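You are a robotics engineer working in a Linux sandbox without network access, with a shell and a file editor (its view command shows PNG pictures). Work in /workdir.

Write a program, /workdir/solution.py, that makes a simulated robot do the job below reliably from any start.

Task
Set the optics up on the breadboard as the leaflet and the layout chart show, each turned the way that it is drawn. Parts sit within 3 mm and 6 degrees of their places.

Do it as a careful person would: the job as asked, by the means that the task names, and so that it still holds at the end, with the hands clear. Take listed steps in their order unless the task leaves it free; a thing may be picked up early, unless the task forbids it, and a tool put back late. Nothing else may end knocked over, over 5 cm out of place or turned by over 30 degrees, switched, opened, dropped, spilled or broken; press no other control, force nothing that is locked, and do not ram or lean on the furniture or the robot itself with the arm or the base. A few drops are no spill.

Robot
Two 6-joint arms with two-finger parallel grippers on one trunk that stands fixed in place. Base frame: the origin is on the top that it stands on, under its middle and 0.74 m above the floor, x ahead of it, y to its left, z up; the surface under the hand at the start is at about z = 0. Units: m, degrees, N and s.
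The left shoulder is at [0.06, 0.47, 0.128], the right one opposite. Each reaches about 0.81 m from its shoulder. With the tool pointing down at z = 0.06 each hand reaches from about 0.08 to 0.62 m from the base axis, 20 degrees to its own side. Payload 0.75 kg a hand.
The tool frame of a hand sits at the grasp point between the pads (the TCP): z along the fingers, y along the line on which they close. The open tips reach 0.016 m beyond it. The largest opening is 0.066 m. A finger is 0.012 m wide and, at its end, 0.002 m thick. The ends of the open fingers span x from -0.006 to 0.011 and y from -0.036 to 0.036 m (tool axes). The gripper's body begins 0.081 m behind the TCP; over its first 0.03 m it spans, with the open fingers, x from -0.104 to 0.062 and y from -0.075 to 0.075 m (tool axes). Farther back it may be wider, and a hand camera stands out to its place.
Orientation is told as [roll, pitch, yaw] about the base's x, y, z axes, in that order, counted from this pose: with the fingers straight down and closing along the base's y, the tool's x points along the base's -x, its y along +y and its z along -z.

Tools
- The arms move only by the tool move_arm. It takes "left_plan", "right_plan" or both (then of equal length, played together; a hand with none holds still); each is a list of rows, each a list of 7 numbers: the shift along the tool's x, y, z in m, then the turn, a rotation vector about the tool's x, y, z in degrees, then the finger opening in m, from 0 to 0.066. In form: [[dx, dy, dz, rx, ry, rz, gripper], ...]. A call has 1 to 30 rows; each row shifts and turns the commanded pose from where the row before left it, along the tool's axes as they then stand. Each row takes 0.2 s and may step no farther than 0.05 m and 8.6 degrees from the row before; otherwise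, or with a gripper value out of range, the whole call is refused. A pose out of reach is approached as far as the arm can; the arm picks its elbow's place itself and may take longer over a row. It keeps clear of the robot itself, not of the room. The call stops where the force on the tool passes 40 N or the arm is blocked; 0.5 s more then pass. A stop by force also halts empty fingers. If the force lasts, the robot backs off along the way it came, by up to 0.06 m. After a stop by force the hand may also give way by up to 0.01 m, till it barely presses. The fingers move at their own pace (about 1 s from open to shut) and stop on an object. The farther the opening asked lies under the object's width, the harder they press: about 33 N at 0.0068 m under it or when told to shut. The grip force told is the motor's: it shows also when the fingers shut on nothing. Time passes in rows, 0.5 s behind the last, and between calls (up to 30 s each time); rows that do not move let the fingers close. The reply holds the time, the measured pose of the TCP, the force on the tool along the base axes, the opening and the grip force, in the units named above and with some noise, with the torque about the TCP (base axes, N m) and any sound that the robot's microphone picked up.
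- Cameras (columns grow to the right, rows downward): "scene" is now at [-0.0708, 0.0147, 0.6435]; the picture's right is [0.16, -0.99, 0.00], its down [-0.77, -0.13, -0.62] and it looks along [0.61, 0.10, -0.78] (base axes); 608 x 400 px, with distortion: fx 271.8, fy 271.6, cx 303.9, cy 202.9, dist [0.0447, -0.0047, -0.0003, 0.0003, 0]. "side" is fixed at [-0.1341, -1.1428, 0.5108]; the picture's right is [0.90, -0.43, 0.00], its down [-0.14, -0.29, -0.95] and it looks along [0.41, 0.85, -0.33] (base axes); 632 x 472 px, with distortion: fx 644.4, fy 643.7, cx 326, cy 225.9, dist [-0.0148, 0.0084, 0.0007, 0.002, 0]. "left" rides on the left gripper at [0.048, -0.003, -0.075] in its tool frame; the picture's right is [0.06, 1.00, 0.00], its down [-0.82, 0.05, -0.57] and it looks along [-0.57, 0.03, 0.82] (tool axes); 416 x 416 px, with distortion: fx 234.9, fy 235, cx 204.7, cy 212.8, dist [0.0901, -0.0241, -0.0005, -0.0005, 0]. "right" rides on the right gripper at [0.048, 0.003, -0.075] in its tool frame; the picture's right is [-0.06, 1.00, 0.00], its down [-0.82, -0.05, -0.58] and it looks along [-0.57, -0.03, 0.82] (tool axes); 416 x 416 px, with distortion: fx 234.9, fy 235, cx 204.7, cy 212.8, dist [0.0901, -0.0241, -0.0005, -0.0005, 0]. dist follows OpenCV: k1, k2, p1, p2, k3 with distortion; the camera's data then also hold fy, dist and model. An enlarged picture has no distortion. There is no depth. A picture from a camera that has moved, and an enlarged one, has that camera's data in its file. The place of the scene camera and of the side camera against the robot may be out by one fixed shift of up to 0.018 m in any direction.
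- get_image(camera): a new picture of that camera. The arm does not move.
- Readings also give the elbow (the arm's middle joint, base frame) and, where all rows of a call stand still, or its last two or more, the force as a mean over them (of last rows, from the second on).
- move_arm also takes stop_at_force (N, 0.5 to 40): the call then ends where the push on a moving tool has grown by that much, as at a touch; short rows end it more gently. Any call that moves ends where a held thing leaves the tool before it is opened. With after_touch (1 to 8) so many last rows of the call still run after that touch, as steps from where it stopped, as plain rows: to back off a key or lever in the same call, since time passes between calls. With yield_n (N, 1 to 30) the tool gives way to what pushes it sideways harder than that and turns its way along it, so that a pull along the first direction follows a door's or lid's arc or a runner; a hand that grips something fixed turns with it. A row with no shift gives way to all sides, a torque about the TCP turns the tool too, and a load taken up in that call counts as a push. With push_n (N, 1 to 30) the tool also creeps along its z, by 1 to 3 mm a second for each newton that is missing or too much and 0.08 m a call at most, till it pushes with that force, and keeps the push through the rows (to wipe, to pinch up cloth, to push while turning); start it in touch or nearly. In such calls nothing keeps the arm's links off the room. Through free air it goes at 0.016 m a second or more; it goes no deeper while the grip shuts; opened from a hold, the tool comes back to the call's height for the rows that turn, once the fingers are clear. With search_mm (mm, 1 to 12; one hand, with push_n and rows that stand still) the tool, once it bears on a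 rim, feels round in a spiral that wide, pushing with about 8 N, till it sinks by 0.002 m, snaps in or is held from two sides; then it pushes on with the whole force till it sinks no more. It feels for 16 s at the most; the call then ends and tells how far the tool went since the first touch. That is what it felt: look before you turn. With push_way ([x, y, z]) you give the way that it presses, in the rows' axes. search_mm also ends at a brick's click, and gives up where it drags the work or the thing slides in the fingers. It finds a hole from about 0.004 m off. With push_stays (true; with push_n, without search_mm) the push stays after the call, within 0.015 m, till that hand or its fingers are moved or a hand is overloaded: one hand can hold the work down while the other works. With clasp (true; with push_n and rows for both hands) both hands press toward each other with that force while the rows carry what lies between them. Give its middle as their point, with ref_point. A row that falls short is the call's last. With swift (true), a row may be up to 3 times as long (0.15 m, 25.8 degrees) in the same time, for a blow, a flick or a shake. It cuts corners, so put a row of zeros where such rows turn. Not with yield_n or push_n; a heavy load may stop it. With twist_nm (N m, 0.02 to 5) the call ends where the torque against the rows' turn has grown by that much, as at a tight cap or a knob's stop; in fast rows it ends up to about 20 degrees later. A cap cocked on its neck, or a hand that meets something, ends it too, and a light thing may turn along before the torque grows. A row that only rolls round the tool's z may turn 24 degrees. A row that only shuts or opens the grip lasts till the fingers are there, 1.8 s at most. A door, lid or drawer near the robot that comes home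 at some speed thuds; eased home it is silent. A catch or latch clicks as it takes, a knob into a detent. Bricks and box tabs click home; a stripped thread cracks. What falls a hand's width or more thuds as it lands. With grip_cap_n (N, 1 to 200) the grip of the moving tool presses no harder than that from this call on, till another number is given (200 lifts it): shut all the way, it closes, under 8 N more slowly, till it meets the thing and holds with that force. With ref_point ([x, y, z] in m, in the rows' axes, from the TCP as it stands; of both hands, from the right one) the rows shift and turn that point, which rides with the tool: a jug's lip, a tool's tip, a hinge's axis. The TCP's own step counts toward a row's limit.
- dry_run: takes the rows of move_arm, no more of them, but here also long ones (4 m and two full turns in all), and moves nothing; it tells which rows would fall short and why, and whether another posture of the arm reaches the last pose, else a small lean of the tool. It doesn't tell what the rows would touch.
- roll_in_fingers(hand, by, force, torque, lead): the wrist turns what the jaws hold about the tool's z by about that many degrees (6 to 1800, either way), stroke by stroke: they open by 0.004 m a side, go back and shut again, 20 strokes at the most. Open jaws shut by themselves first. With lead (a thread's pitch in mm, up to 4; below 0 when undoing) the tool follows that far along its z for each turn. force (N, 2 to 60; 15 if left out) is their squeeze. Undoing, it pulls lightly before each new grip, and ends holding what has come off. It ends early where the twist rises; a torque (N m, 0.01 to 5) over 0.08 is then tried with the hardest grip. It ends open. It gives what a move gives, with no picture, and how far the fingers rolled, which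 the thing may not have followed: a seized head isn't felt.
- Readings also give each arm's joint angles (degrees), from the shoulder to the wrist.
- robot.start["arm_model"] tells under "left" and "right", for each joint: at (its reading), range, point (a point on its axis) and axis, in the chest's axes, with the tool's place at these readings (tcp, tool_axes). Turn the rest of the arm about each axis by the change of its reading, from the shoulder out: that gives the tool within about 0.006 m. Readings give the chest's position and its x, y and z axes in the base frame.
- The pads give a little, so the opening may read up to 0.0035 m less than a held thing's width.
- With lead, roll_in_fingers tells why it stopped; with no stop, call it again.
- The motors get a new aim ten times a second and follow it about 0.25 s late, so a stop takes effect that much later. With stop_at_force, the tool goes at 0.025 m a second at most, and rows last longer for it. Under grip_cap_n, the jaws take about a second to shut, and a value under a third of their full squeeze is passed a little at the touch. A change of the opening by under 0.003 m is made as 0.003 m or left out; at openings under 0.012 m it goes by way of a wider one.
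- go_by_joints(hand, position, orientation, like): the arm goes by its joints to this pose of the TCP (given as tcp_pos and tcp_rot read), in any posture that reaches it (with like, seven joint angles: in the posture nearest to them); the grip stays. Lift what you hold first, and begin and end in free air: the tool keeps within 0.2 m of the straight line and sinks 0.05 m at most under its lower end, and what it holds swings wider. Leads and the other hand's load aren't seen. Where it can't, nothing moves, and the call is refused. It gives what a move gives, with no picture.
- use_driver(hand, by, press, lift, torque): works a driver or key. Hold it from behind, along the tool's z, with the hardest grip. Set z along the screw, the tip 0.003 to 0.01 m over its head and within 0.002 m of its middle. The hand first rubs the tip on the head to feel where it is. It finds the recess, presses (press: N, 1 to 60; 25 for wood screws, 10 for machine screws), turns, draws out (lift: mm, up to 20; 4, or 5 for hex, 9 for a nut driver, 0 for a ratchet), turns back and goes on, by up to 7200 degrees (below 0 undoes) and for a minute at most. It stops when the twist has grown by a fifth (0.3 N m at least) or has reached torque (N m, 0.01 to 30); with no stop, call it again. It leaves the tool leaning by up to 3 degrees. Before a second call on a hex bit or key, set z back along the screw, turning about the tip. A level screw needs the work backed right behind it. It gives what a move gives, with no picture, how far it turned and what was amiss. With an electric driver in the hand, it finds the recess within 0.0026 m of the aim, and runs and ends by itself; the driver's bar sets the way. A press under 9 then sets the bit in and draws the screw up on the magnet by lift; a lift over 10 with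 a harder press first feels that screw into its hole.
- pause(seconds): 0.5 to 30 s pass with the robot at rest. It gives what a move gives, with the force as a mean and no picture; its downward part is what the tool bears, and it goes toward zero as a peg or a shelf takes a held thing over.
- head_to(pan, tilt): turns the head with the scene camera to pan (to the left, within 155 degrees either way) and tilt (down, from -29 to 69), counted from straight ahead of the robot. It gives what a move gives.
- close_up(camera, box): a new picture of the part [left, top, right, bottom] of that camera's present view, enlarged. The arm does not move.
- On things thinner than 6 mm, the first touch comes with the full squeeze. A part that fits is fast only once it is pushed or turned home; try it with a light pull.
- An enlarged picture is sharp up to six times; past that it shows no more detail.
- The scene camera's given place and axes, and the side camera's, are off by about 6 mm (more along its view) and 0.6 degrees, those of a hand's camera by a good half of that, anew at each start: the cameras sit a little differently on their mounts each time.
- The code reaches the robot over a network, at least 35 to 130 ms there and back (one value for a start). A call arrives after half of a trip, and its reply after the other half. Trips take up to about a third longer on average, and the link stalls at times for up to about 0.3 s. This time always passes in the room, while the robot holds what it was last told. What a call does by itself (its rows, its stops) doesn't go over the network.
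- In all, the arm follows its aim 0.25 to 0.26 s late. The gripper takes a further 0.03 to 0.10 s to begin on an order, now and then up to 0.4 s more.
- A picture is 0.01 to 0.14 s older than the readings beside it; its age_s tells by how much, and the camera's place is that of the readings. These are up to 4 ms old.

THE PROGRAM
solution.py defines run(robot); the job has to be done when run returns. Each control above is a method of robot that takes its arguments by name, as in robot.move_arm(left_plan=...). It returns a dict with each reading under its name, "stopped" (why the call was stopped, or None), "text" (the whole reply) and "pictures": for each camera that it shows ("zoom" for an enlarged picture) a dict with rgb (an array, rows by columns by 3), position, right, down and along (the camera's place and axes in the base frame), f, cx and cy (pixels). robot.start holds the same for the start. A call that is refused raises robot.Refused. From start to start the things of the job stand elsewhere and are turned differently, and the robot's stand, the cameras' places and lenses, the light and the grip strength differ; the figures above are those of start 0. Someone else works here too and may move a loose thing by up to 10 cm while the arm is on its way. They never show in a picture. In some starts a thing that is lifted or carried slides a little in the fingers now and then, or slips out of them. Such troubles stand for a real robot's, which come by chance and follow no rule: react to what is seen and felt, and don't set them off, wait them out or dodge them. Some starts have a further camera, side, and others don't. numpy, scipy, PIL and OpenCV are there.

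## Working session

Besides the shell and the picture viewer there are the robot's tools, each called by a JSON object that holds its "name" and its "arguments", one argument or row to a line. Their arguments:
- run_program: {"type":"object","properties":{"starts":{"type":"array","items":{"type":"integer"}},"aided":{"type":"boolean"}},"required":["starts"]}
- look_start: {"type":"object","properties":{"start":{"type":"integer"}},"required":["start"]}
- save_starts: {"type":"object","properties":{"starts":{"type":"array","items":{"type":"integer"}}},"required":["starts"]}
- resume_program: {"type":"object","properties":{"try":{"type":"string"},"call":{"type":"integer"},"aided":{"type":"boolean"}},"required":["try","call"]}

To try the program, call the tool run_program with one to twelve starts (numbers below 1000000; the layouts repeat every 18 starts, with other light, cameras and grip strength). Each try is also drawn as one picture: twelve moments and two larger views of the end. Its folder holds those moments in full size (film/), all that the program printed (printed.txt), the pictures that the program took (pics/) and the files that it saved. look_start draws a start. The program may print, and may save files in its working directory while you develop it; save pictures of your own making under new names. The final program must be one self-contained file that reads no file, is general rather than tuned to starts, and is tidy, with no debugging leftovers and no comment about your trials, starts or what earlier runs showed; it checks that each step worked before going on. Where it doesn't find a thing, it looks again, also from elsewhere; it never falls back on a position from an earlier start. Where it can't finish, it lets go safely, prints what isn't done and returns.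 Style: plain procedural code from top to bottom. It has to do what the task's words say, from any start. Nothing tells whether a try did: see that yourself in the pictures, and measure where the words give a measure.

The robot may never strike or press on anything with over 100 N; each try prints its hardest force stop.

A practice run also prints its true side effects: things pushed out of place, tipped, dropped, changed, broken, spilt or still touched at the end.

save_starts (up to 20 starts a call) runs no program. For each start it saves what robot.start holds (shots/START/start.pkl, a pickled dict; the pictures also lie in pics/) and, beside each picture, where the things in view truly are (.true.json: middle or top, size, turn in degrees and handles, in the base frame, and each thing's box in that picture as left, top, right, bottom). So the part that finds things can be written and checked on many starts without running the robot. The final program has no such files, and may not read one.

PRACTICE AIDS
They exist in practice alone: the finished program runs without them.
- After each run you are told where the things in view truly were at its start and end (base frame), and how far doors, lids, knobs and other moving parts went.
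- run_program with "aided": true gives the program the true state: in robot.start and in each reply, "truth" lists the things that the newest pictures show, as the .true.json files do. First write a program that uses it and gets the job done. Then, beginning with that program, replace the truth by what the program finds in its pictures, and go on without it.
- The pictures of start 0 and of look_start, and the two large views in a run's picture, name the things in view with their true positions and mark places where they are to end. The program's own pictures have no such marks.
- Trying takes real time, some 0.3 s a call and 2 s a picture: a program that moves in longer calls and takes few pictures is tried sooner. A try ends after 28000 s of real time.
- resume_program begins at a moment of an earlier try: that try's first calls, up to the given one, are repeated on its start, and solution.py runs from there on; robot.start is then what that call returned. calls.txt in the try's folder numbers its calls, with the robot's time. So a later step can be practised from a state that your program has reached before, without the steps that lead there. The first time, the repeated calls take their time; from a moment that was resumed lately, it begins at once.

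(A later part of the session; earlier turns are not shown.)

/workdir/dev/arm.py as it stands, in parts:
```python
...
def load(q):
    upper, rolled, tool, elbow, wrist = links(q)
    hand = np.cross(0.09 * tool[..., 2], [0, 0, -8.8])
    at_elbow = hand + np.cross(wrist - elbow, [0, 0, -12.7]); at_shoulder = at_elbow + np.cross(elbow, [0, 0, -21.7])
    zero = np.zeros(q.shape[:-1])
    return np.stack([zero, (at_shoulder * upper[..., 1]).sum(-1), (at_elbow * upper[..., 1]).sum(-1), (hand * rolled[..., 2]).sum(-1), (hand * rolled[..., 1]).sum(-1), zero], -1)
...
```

```bash
cd /workdir/dev; cat t5.py t8.py; cat ../mont.py; python3 -c "
import pickle
for s in (14,8):
    D,W,arms=pickle.load(open(f'/workdir/runs/007_start{s}/D.pkl','rb'))
    from collections import Counter
    print(Counter(d[0] for d in D))
    seen=set()
    for n,t,v in D:
        if isinstance(t,dict) and str(t) not in seen: seen.add(str(t));print(t)
"
```

```text
import pickle,sys
from boardm import *
from dims import *
import lib
np.set_printoptions(linewidth=200,suppress=True,precision=2)
P=dict(P0)
for i,(x,y,w) in enumerate(LABELS): P[f'lx{i}']=x;P[f'ly{i}']=y;P[f'lw{i}']=w
names=[n for n in P if n not in('top',)]
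V=[]
for s in (7,6,14):
    out,vs,Bs=pickle.load(open(f'/tmp/cal{s}.pkl','rb'))
    for o in out:
        if o['q']>.3: o['v']['M']=inverse(o['true'])@o['B'];o['v']['o']=o;o['s']=s;V.append(o['v'])
    for v in vs: v['M']=inverse(v['T'])@Bs;V.append(v)
for reach in (3,2,2,1.5,1.5):
    m=build(make(P),.003);G=dim_jac(make,P,names,m);n=len(names);H=np.eye(n)*30;g=np.zeros(n);keep=[];rs=[]
    for v in V:
        M=v['M'];k=visible(m,M,v)
        if 'mask' in v: k=k[sample(v['mask'],pixels(v,carry(M,m['at'][k]))[None])[0]==0]
        if len(k)<300: keep.append(None);continue
        J,e,w=edge_terms(m,k,M,v,reach);Jd=np.einsum('ni,nij->nj',J[:,:3],G[k]);u=w/(1+(e/(reach/2))**2)**2
        A=(J*u[:,None]).T@J+np.eye(6);Bm=(J*u[:,None]).T@Jd;a=J.T@(u*e)
        H+=(Jd*u[:,None]).T@Jd-Bm.T@np.linalg.solve(A,Bm);g+=Jd.T@(u*e)-Bm.T@np.linalg.solve(A,a);keep.append((A,Bm,a));rs.append(np.sqrt((u*e*e).sum()/u.sum()));v['A']=A
        v.pop('dx');v.pop('dy')
    d=np.linalg.solve(H,g)*1.3
    for i,nm in enumerate(names):P[nm]+=d[i]
    for v,kp in zip(V,keep):
        if kp: v['M']=v['M']@nudge(np.linalg.solve(kp[0],kp[2]-kp[1]@d))
    print(reach,np.mean(rs),abs(d).max())
print({k:round(float(x),2) for k,x in P.items()})
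pickle.dump(P,open('/tmp/P.pkl','wb'))
for s in (7,6,14):
    O=[dict(v['o'],true=v['o']['B']@inverse(v['M']),A=v['A']) for v in V if 'o' in v and v['o']['s']==s]
    pickle.dump((O,0,0),open(f'/tmp/calb{s}.pkl','wb'))
import pickle,sys
from cal import *
DD=[pickle.load(open(f'/workdir/runs/006_start{s}/D.pkl','rb')) for s in (7,16)]
def show(names,out,n=6,sz=300):
    rows=[]
    for name in names:
        vs=[d[2]['rgb'] for D in DD for d in D[0] if d[0]==name and 'hand' in d[2]]
        vs=vs if name in('silver mirror','tray') else vs[:4]+vs[4:8:2]
        vs=vs[:18]+[np.zeros((sz,sz,3),'u1')]*((-len(vs[:18]))%n)
        vs=[cv2.resize((255*(v/255.)**.75).astype('u1'),(sz,sz),interpolation=cv2.INTER_AREA) for v in vs]
        rows+=[np.hstack(vs[i:i+n]) for i in range(0,len(vs),n)]
    cv2.imwrite(out,np.vstack(rows)[...,::-1])
show(['silver mirror','fibre collimator'],'/tmp/a.png')
show(['brass iris','quarter-wave plate','red photodiode','beam dump'],'/tmp/b.png')
show(['tray'],'/tmp/c.png')
import sys
from PIL import Image
def mont(files,out,cols,scale=1.0):
    ims=[Image.open(f).convert('RGB') if isinstance(f,str) else Image.fromarray(f) for f in files]
    ims=[i.resize((int(i.width*scale),int(i.height*scale)),Image.LANCZOS) for i in ims]
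    w=max(i.width for i in ims);h=max(i.height for i in ims)
    rows=(len(ims)+cols-1)//cols
    M=Image.new('RGB',(w*cols,h*rows))
    for k,i in enumerate(ims): M.paste(i,((k%cols)*w,(k//cols)*h))
    M.save(out)
if __name__=='__main__':
    mont(sys.argv[4:],sys.argv[1],int(sys.argv[2]),float(sys.argv[3]))
Counter({'tray': 20, 'grip': 20, 'finger': 16, 'silver mirror': 11, 'holder': 10, 'fibre collimator': 5, 'half-wave plate': 5, 'brass iris': 5, 'quarter-wave plate': 5, 'focusing lens': 5, 'red photodiode': 5, 'beam dump': 5, 'optical isolator': 5, 'splitter cube': 5, 'vapour cell': 5, 'magnetic shield': 5, 'filter block': 5})
{'name': 'fibre collimator', 'centre': [0.167, -0.263, 0.039], 'size': [0.034, 0.034, 0.078], 'yaw': -176.0, 'tilt': 0, 'foot_top_z': [0.0, 0.078]}
{'name': 'half-wave plate', 'centre': [0.453, 0.461, 0.041], 'size': [0.038, 0.021, 0.081], 'yaw': 114.0, 'tilt': 0, 'foot_top_z': [0.0, 0.081]}
{'name': 'brass iris', 'centre': [0.312, -0.381, 0.045], 'size': [0.038, 0.021, 0.089], 'yaw': 150.0, 'tilt': 0, 'foot_top_z': [0.0, 0.089]}
{'name': 'silver mirror', 'centre': [0.255, 0.068, 0.029], 'size': [0.038, 0.036, 0.082], 'yaw': 65.0, 'tilt': 99, 'foot_top_z': [0.004, 0.053]}
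{'name': 'silver mirror', 'centre': [0.423, 0.011, 0.029], 'size': [0.038, 0.036, 0.082], 'yaw': 8.0, 'tilt': 99, 'foot_top_z': [0.004, 0.053]}
{'name': 'silver mirror', 'centre': [0.52, 0.476, 0.019], 'size': [0.038, 0.036, 0.082], 'yaw': -162.0, 'tilt': 90, 'foot_top_z': [-0.002, 0.04]}
{'name': 'quarter-wave plate', 'centre': [0.461, -0.085, 0.053], 'size': [0.038, 0.021, 0.081], 'yaw': 26.0, 'tilt': 0, 'foot_top_z': [0.013, 0.094]}
{'name': 'focusing lens', 'centre': [0.369, 0.236, 0.053], 'size': [0.038, 0.021, 0.081], 'yaw': 141.0, 'tilt': 0, 'foot_top_z': [0.013, 0.094]}
{'name': 'red photodiode', 'centre': [0.273, 0.206, 0.059], 'size': [0.03, 0.025, 0.093], 'yaw': 52.0, 'tilt': 0, 'foot_top_z': [0.013, 0.106]}
{'name': 'beam dump', 'centre': [0.188, -0.38, 0.039], 'size': [0.032, 0.031, 0.078], 'yaw': -70.0, 'tilt': 0, 'foot_top_z': [0.0, 0.078]}
{'name': 'optical isolator', 'centre': [0.255, -0.46, 0.013], 'size': [0.047, 0.026, 0.026], 'yaw': -126.0, 'tilt': 0, 'foot_top_z': [0.0, 0.026]}
{'name': 'splitter cube', 'centre': [0.344, 0.532, 0.015], 'size': [0.03, 0.03, 0.03], 'yaw': 27.0, 'tilt': 0, 'foot_top_z': [0.0, 0.03]}
{'name': 'vapour cell', 'centre': [0.433, -0.458, 0.014], 'size': [0.07, 0.028, 0.028], 'yaw': 38.0, 'tilt': 0, 'foot_top_z': [0.0, 0.028]}
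{'name': 'magnetic shield', 'centre': [0.492, 0.57, 0.017], 'size': [0.083, 0.041, 0.033], 'yaw': 108.0, 'tilt': 0, 'foot_top_z': [0.0, 0.033]}
{'name': 'filter block', 'centre': [0.43, -0.339, 0.018], 'size': [0.036, 0.016, 0.036], 'yaw': -139.0, 'tilt': 0, 'foot_top_z': [0.0, 0.036]}
Counter({'tray': 20, 'grip': 20, 'finger': 16, 'silver mirror': 15, 'holder': 10, 'fibre collimator': 5, 'half-wave plate': 5, 'brass iris': 5, 'quarter-wave plate': 5, 'focusing lens': 5, 'red photodiode': 5, 'beam dump': 5, 'optical isolator': 5, 'splitter cube': 5, 'vapour cell': 5, 'magnetic shield': 5, 'filter block': 5})
{'name': 'fibre collimator', 'centre': [0.5, -0.483, 0.039], 'size': [0.034, 0.034, 0.078], 'yaw': 111.0, 'tilt': 0, 'foot_top_z': [0.0, 0.078]}
{'name': 'half-wave plate', 'centre': [0.521, 0.152, 0.041], 'size': [0.038, 0.021, 0.081], 'yaw': -36.0, 'tilt': 0, 'foot_top_z': [0.0, 0.081]}
{'name': 'brass iris', 'centre': [0.23, -0.15, 0.057], 'size': [0.038, 0.021, 0.089], 'yaw': -47.0, 'tilt': 0, 'foot_top_z': [0.013, 0.102]}
{'name': 'silver mirror', 'centre': [0.498, 0.283, 0.016], 'size': [0.038, 0.036, 0.082], 'yaw': 173.0, 'tilt': 99, 'foot_top_z': [-0.009, 0.041]}
{'name': 'silver mirror', 'centre': [0.531, -0.137, 0.017], 'size': [0.038, 0.036, 0.082], 'yaw': -162.0, 'tilt': 92, 'foot_top_z': [-0.008, 0.043]}
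{'name': 'silver mirror', 'centre': [0.368, 0.028, 0.029], 'size': [0.038, 0.036, 0.082], 'yaw': -135.0, 'tilt': 99, 'foot_top_z': [0.004, 0.053]}
{'name': 'quarter-wave plate', 'centre': [0.197, -0.435, 0.041], 'size': [0.038, 0.021, 0.081], 'yaw': -29.0, 'tilt': 0, 'foot_top_z': [0.0, 0.081]}
{'name': 'focusing lens', 'centre': [0.319, 0.197, 0.053], 'size': [0.038, 0.021, 0.081], 'yaw': 14.0, 'tilt': 0, 'foot_top_z': [0.013, 0.094]}
{'name': 'red photodiode', 'centre': [0.408, 0.406, 0.047], 'size': [0.03, 0.025, 0.093], 'yaw': 68.0, 'tilt': 0, 'foot_top_z': [0.0, 0.093]}
{'name': 'beam dump', 'centre': [0.457, -0.121, 0.052], 'size': [0.032, 0.031, 0.078], 'yaw': -163.0, 'tilt': 0, 'foot_top_z': [0.013, 0.091]}
{'name': 'optical isolator', 'centre': [0.358, -0.448, 0.013], 'size': [0.047, 0.026, 0.026], 'yaw': 139.0, 'tilt': 0, 'foot_top_z': [0.0, 0.026]}
{'name': 'splitter cube', 'centre': [0.464, 0.474, 0.015], 'size': [0.03, 0.03, 0.03], 'yaw': -117.0, 'tilt': 0, 'foot_top_z': [0.0, 0.03]}
{'name': 'vapour cell', 'centre': [0.523, -0.379, 0.014], 'size': [0.07, 0.028, 0.028], 'yaw': 65.0, 'tilt': 0, 'foot_top_z': [0.0, 0.028]}
{'name': 'magnetic shield', 'centre': [0.325, 0.468, 0.017], 'size': [0.083, 0.041, 0.033], 'yaw': -48.0, 'tilt': 0, 'foot_top_z': [0.0, 0.033]}
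{'name': 'filter block', 'centre': [0.264, -0.418, 0.018], 'size': [0.036, 0.016, 0.036], 'yaw': -97.0, 'tilt': 0, 'foot_top_z': [0.0, 0.036]}
```

View /workdir/start0/pics/000_scene.png

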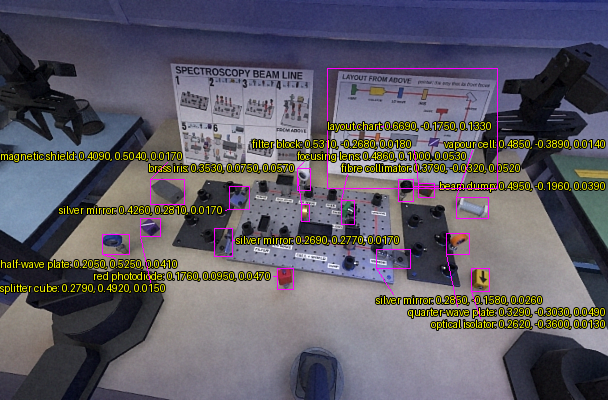

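```bash
cd /workdir/dev; cat > t10.py <<'EOF'
import pickle,sys
from geo import *
DD=[pickle.load(open(f'/workdir/runs/007_start{s}/D.pkl','rb')) for s in (14,8)]
def show(names,out,n=6,sz=300,mx=12,gam=.7):
    rows=[];vs=[]
    for name in names:
        vs+=[d[2]['rgb'] for D in DD for d in D[0] if d[0]==name and 'hand' in d[2]][:mx]
    vs=vs+[np.zeros((sz,sz,3),'u1')]*((-len(vs))%n)
    vs=[cv2.resize((255*(v/255.)**gam).astype('u1'),(sz,sz),interpolation=cv2.INTER_AREA) for v in vs]
    rows+=[np.hstack(vs[i:i+n]) for i in range(0,len(vs),n)]
    cv2.imwrite(out,np.vstack(rows)[...,::-1])
if __name__=='__main__':
    show(['silver mirror'],'/tmp/a.png',5,330,20)
    show(['fibre collimator','red photodiode','beam dump'],'/tmp/b.png',6,280,8)
    show(['brass iris','half-wave plate','focusing lens'],'/tmp/c.png',6,280,8)
EOF
python3 t10.py
```

```text
(no output)
```

View /tmp/a.png

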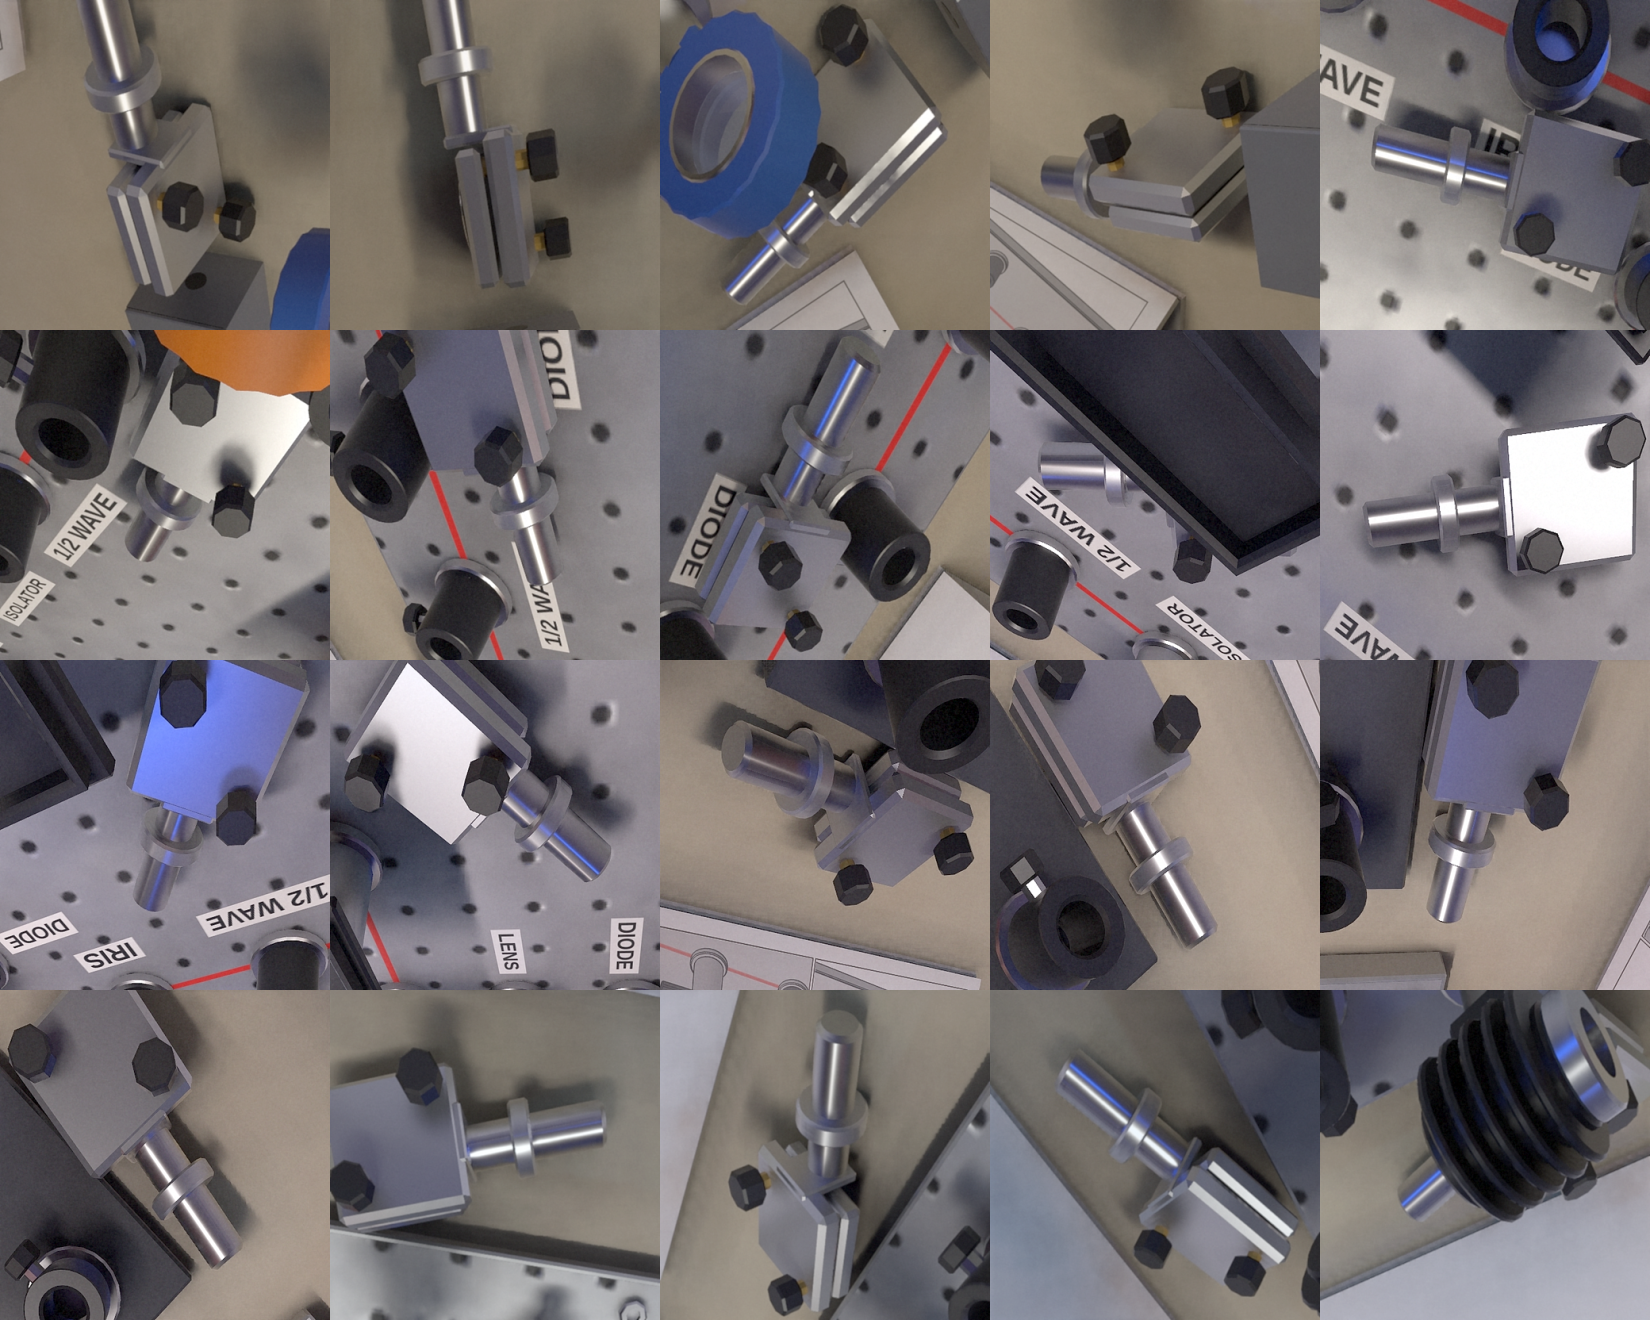

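View /tmp/b.png

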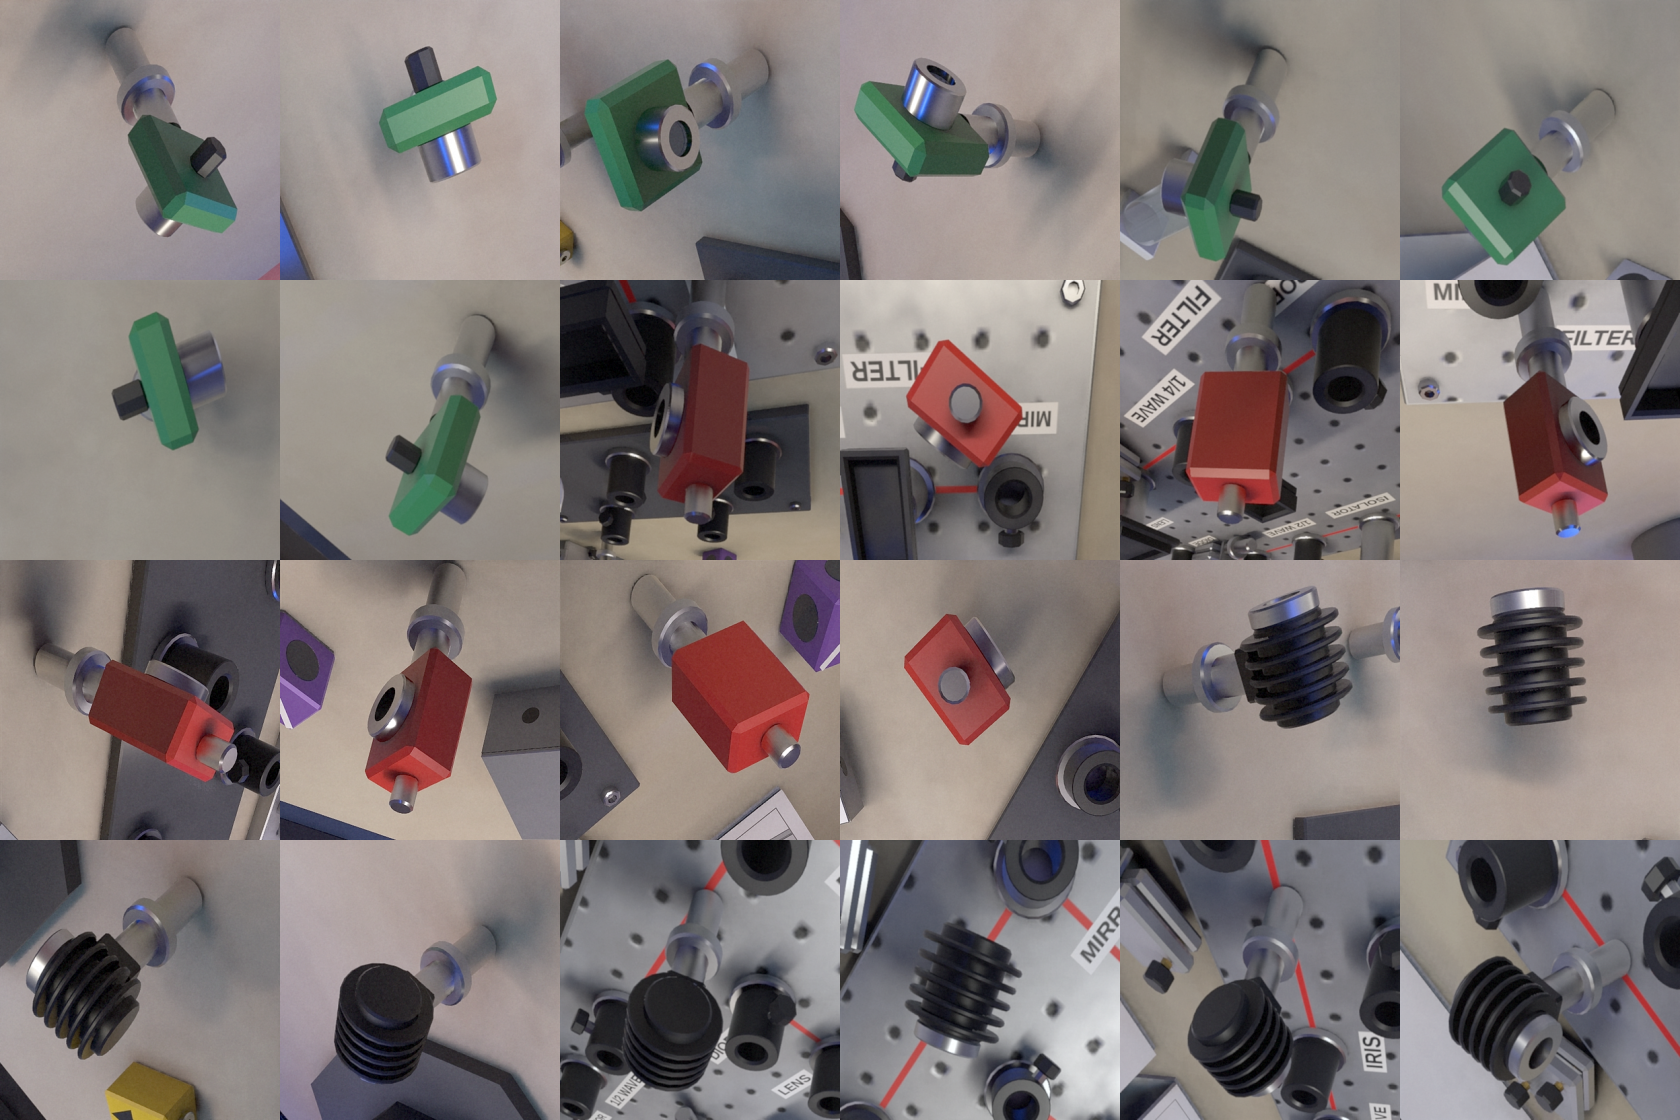

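View /tmp/c.png

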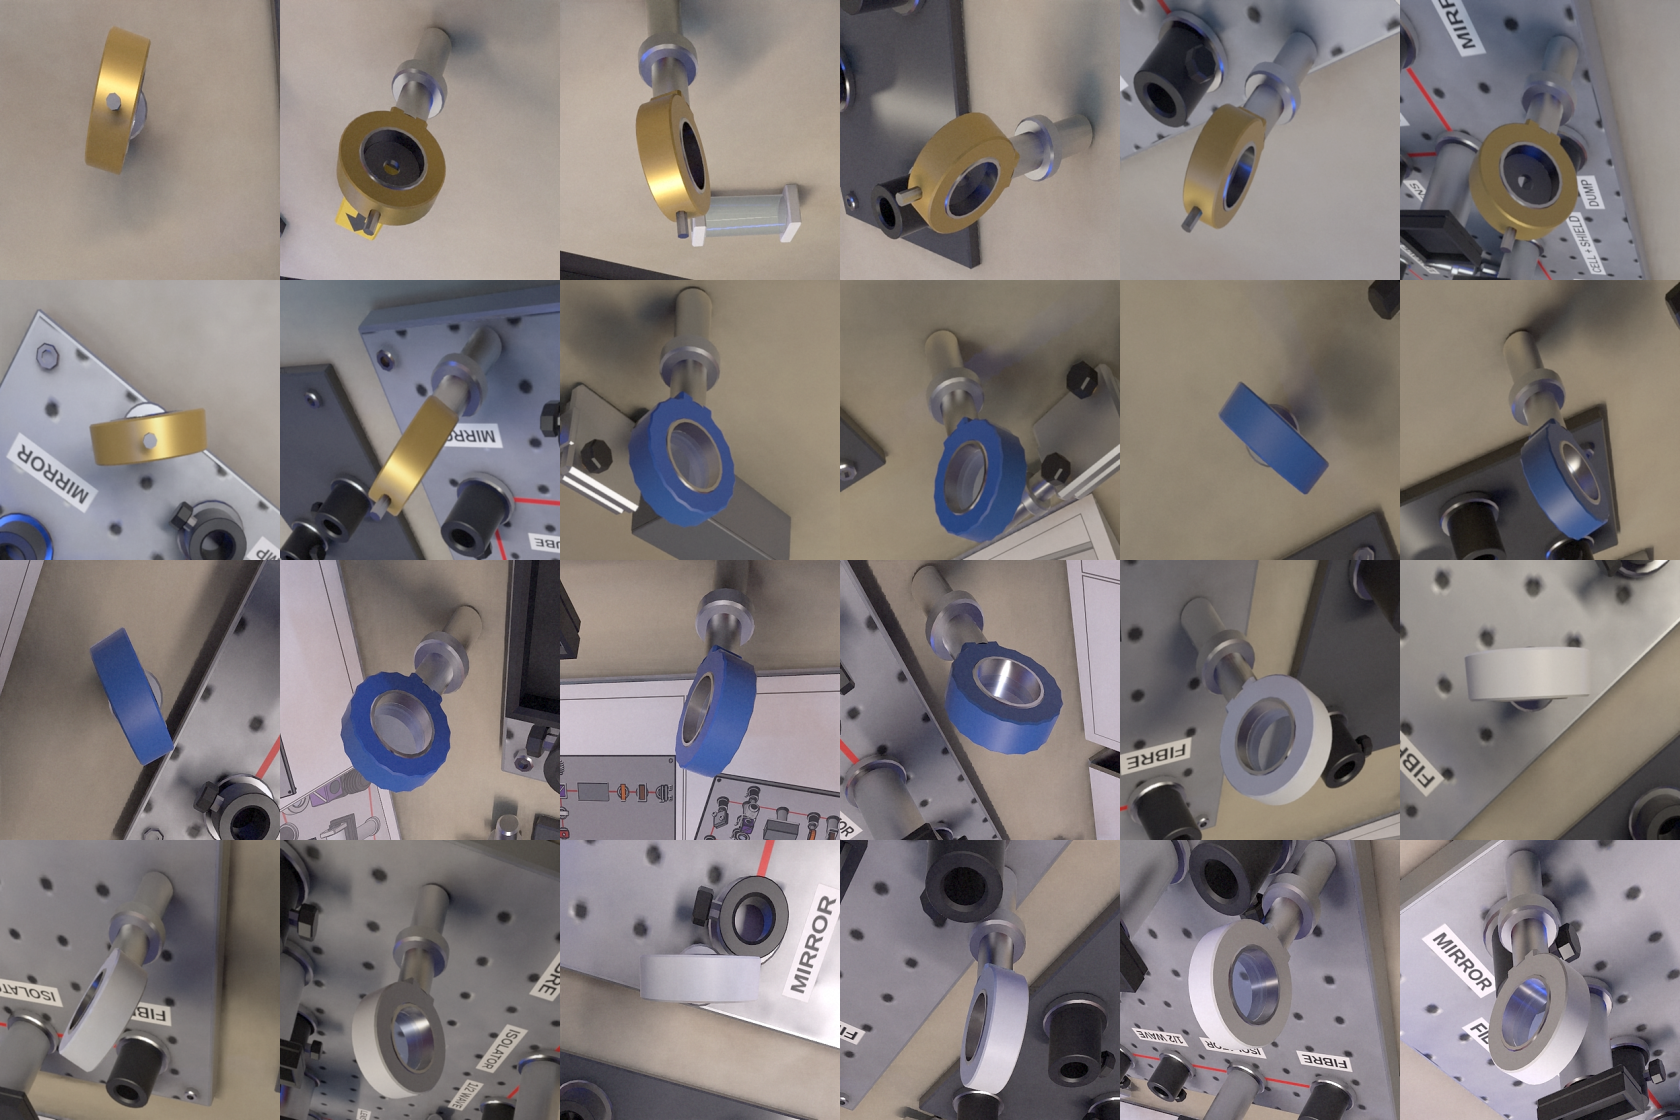

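```bash
cd /workdir/dev; python3 -c "
from t10 import *
show(['optical isolator','splitter cube','vapour cell','magnetic shield','filter block'],'/tmp/a.png',6,260,6)
show(['tray'],'/tmp/b.png',6,270,18,.5)
D=DD[0][0]
vs=[d[2]['rgb'] for d in D if d[0]=='finger'][:8]
g=[cv2.resize(d[2]['rgb'],(555,362)) for d in D if d[0]=='grip']
g=[g[i] for i in (0,1,2,4,6,9)]
a=np.vstack([np.hstack(vs[0::2]),np.hstack(vs[1::2])]);b=np.vstack([np.hstack(g[:3]),np.hstack(g[3:])])[:,:1664]
cv2.imwrite('/tmp/c.png',(255*(np.vstack([a,b])/255.)**.55).astype('u1')[...,::-1])
"
```

```text
(no output)
```

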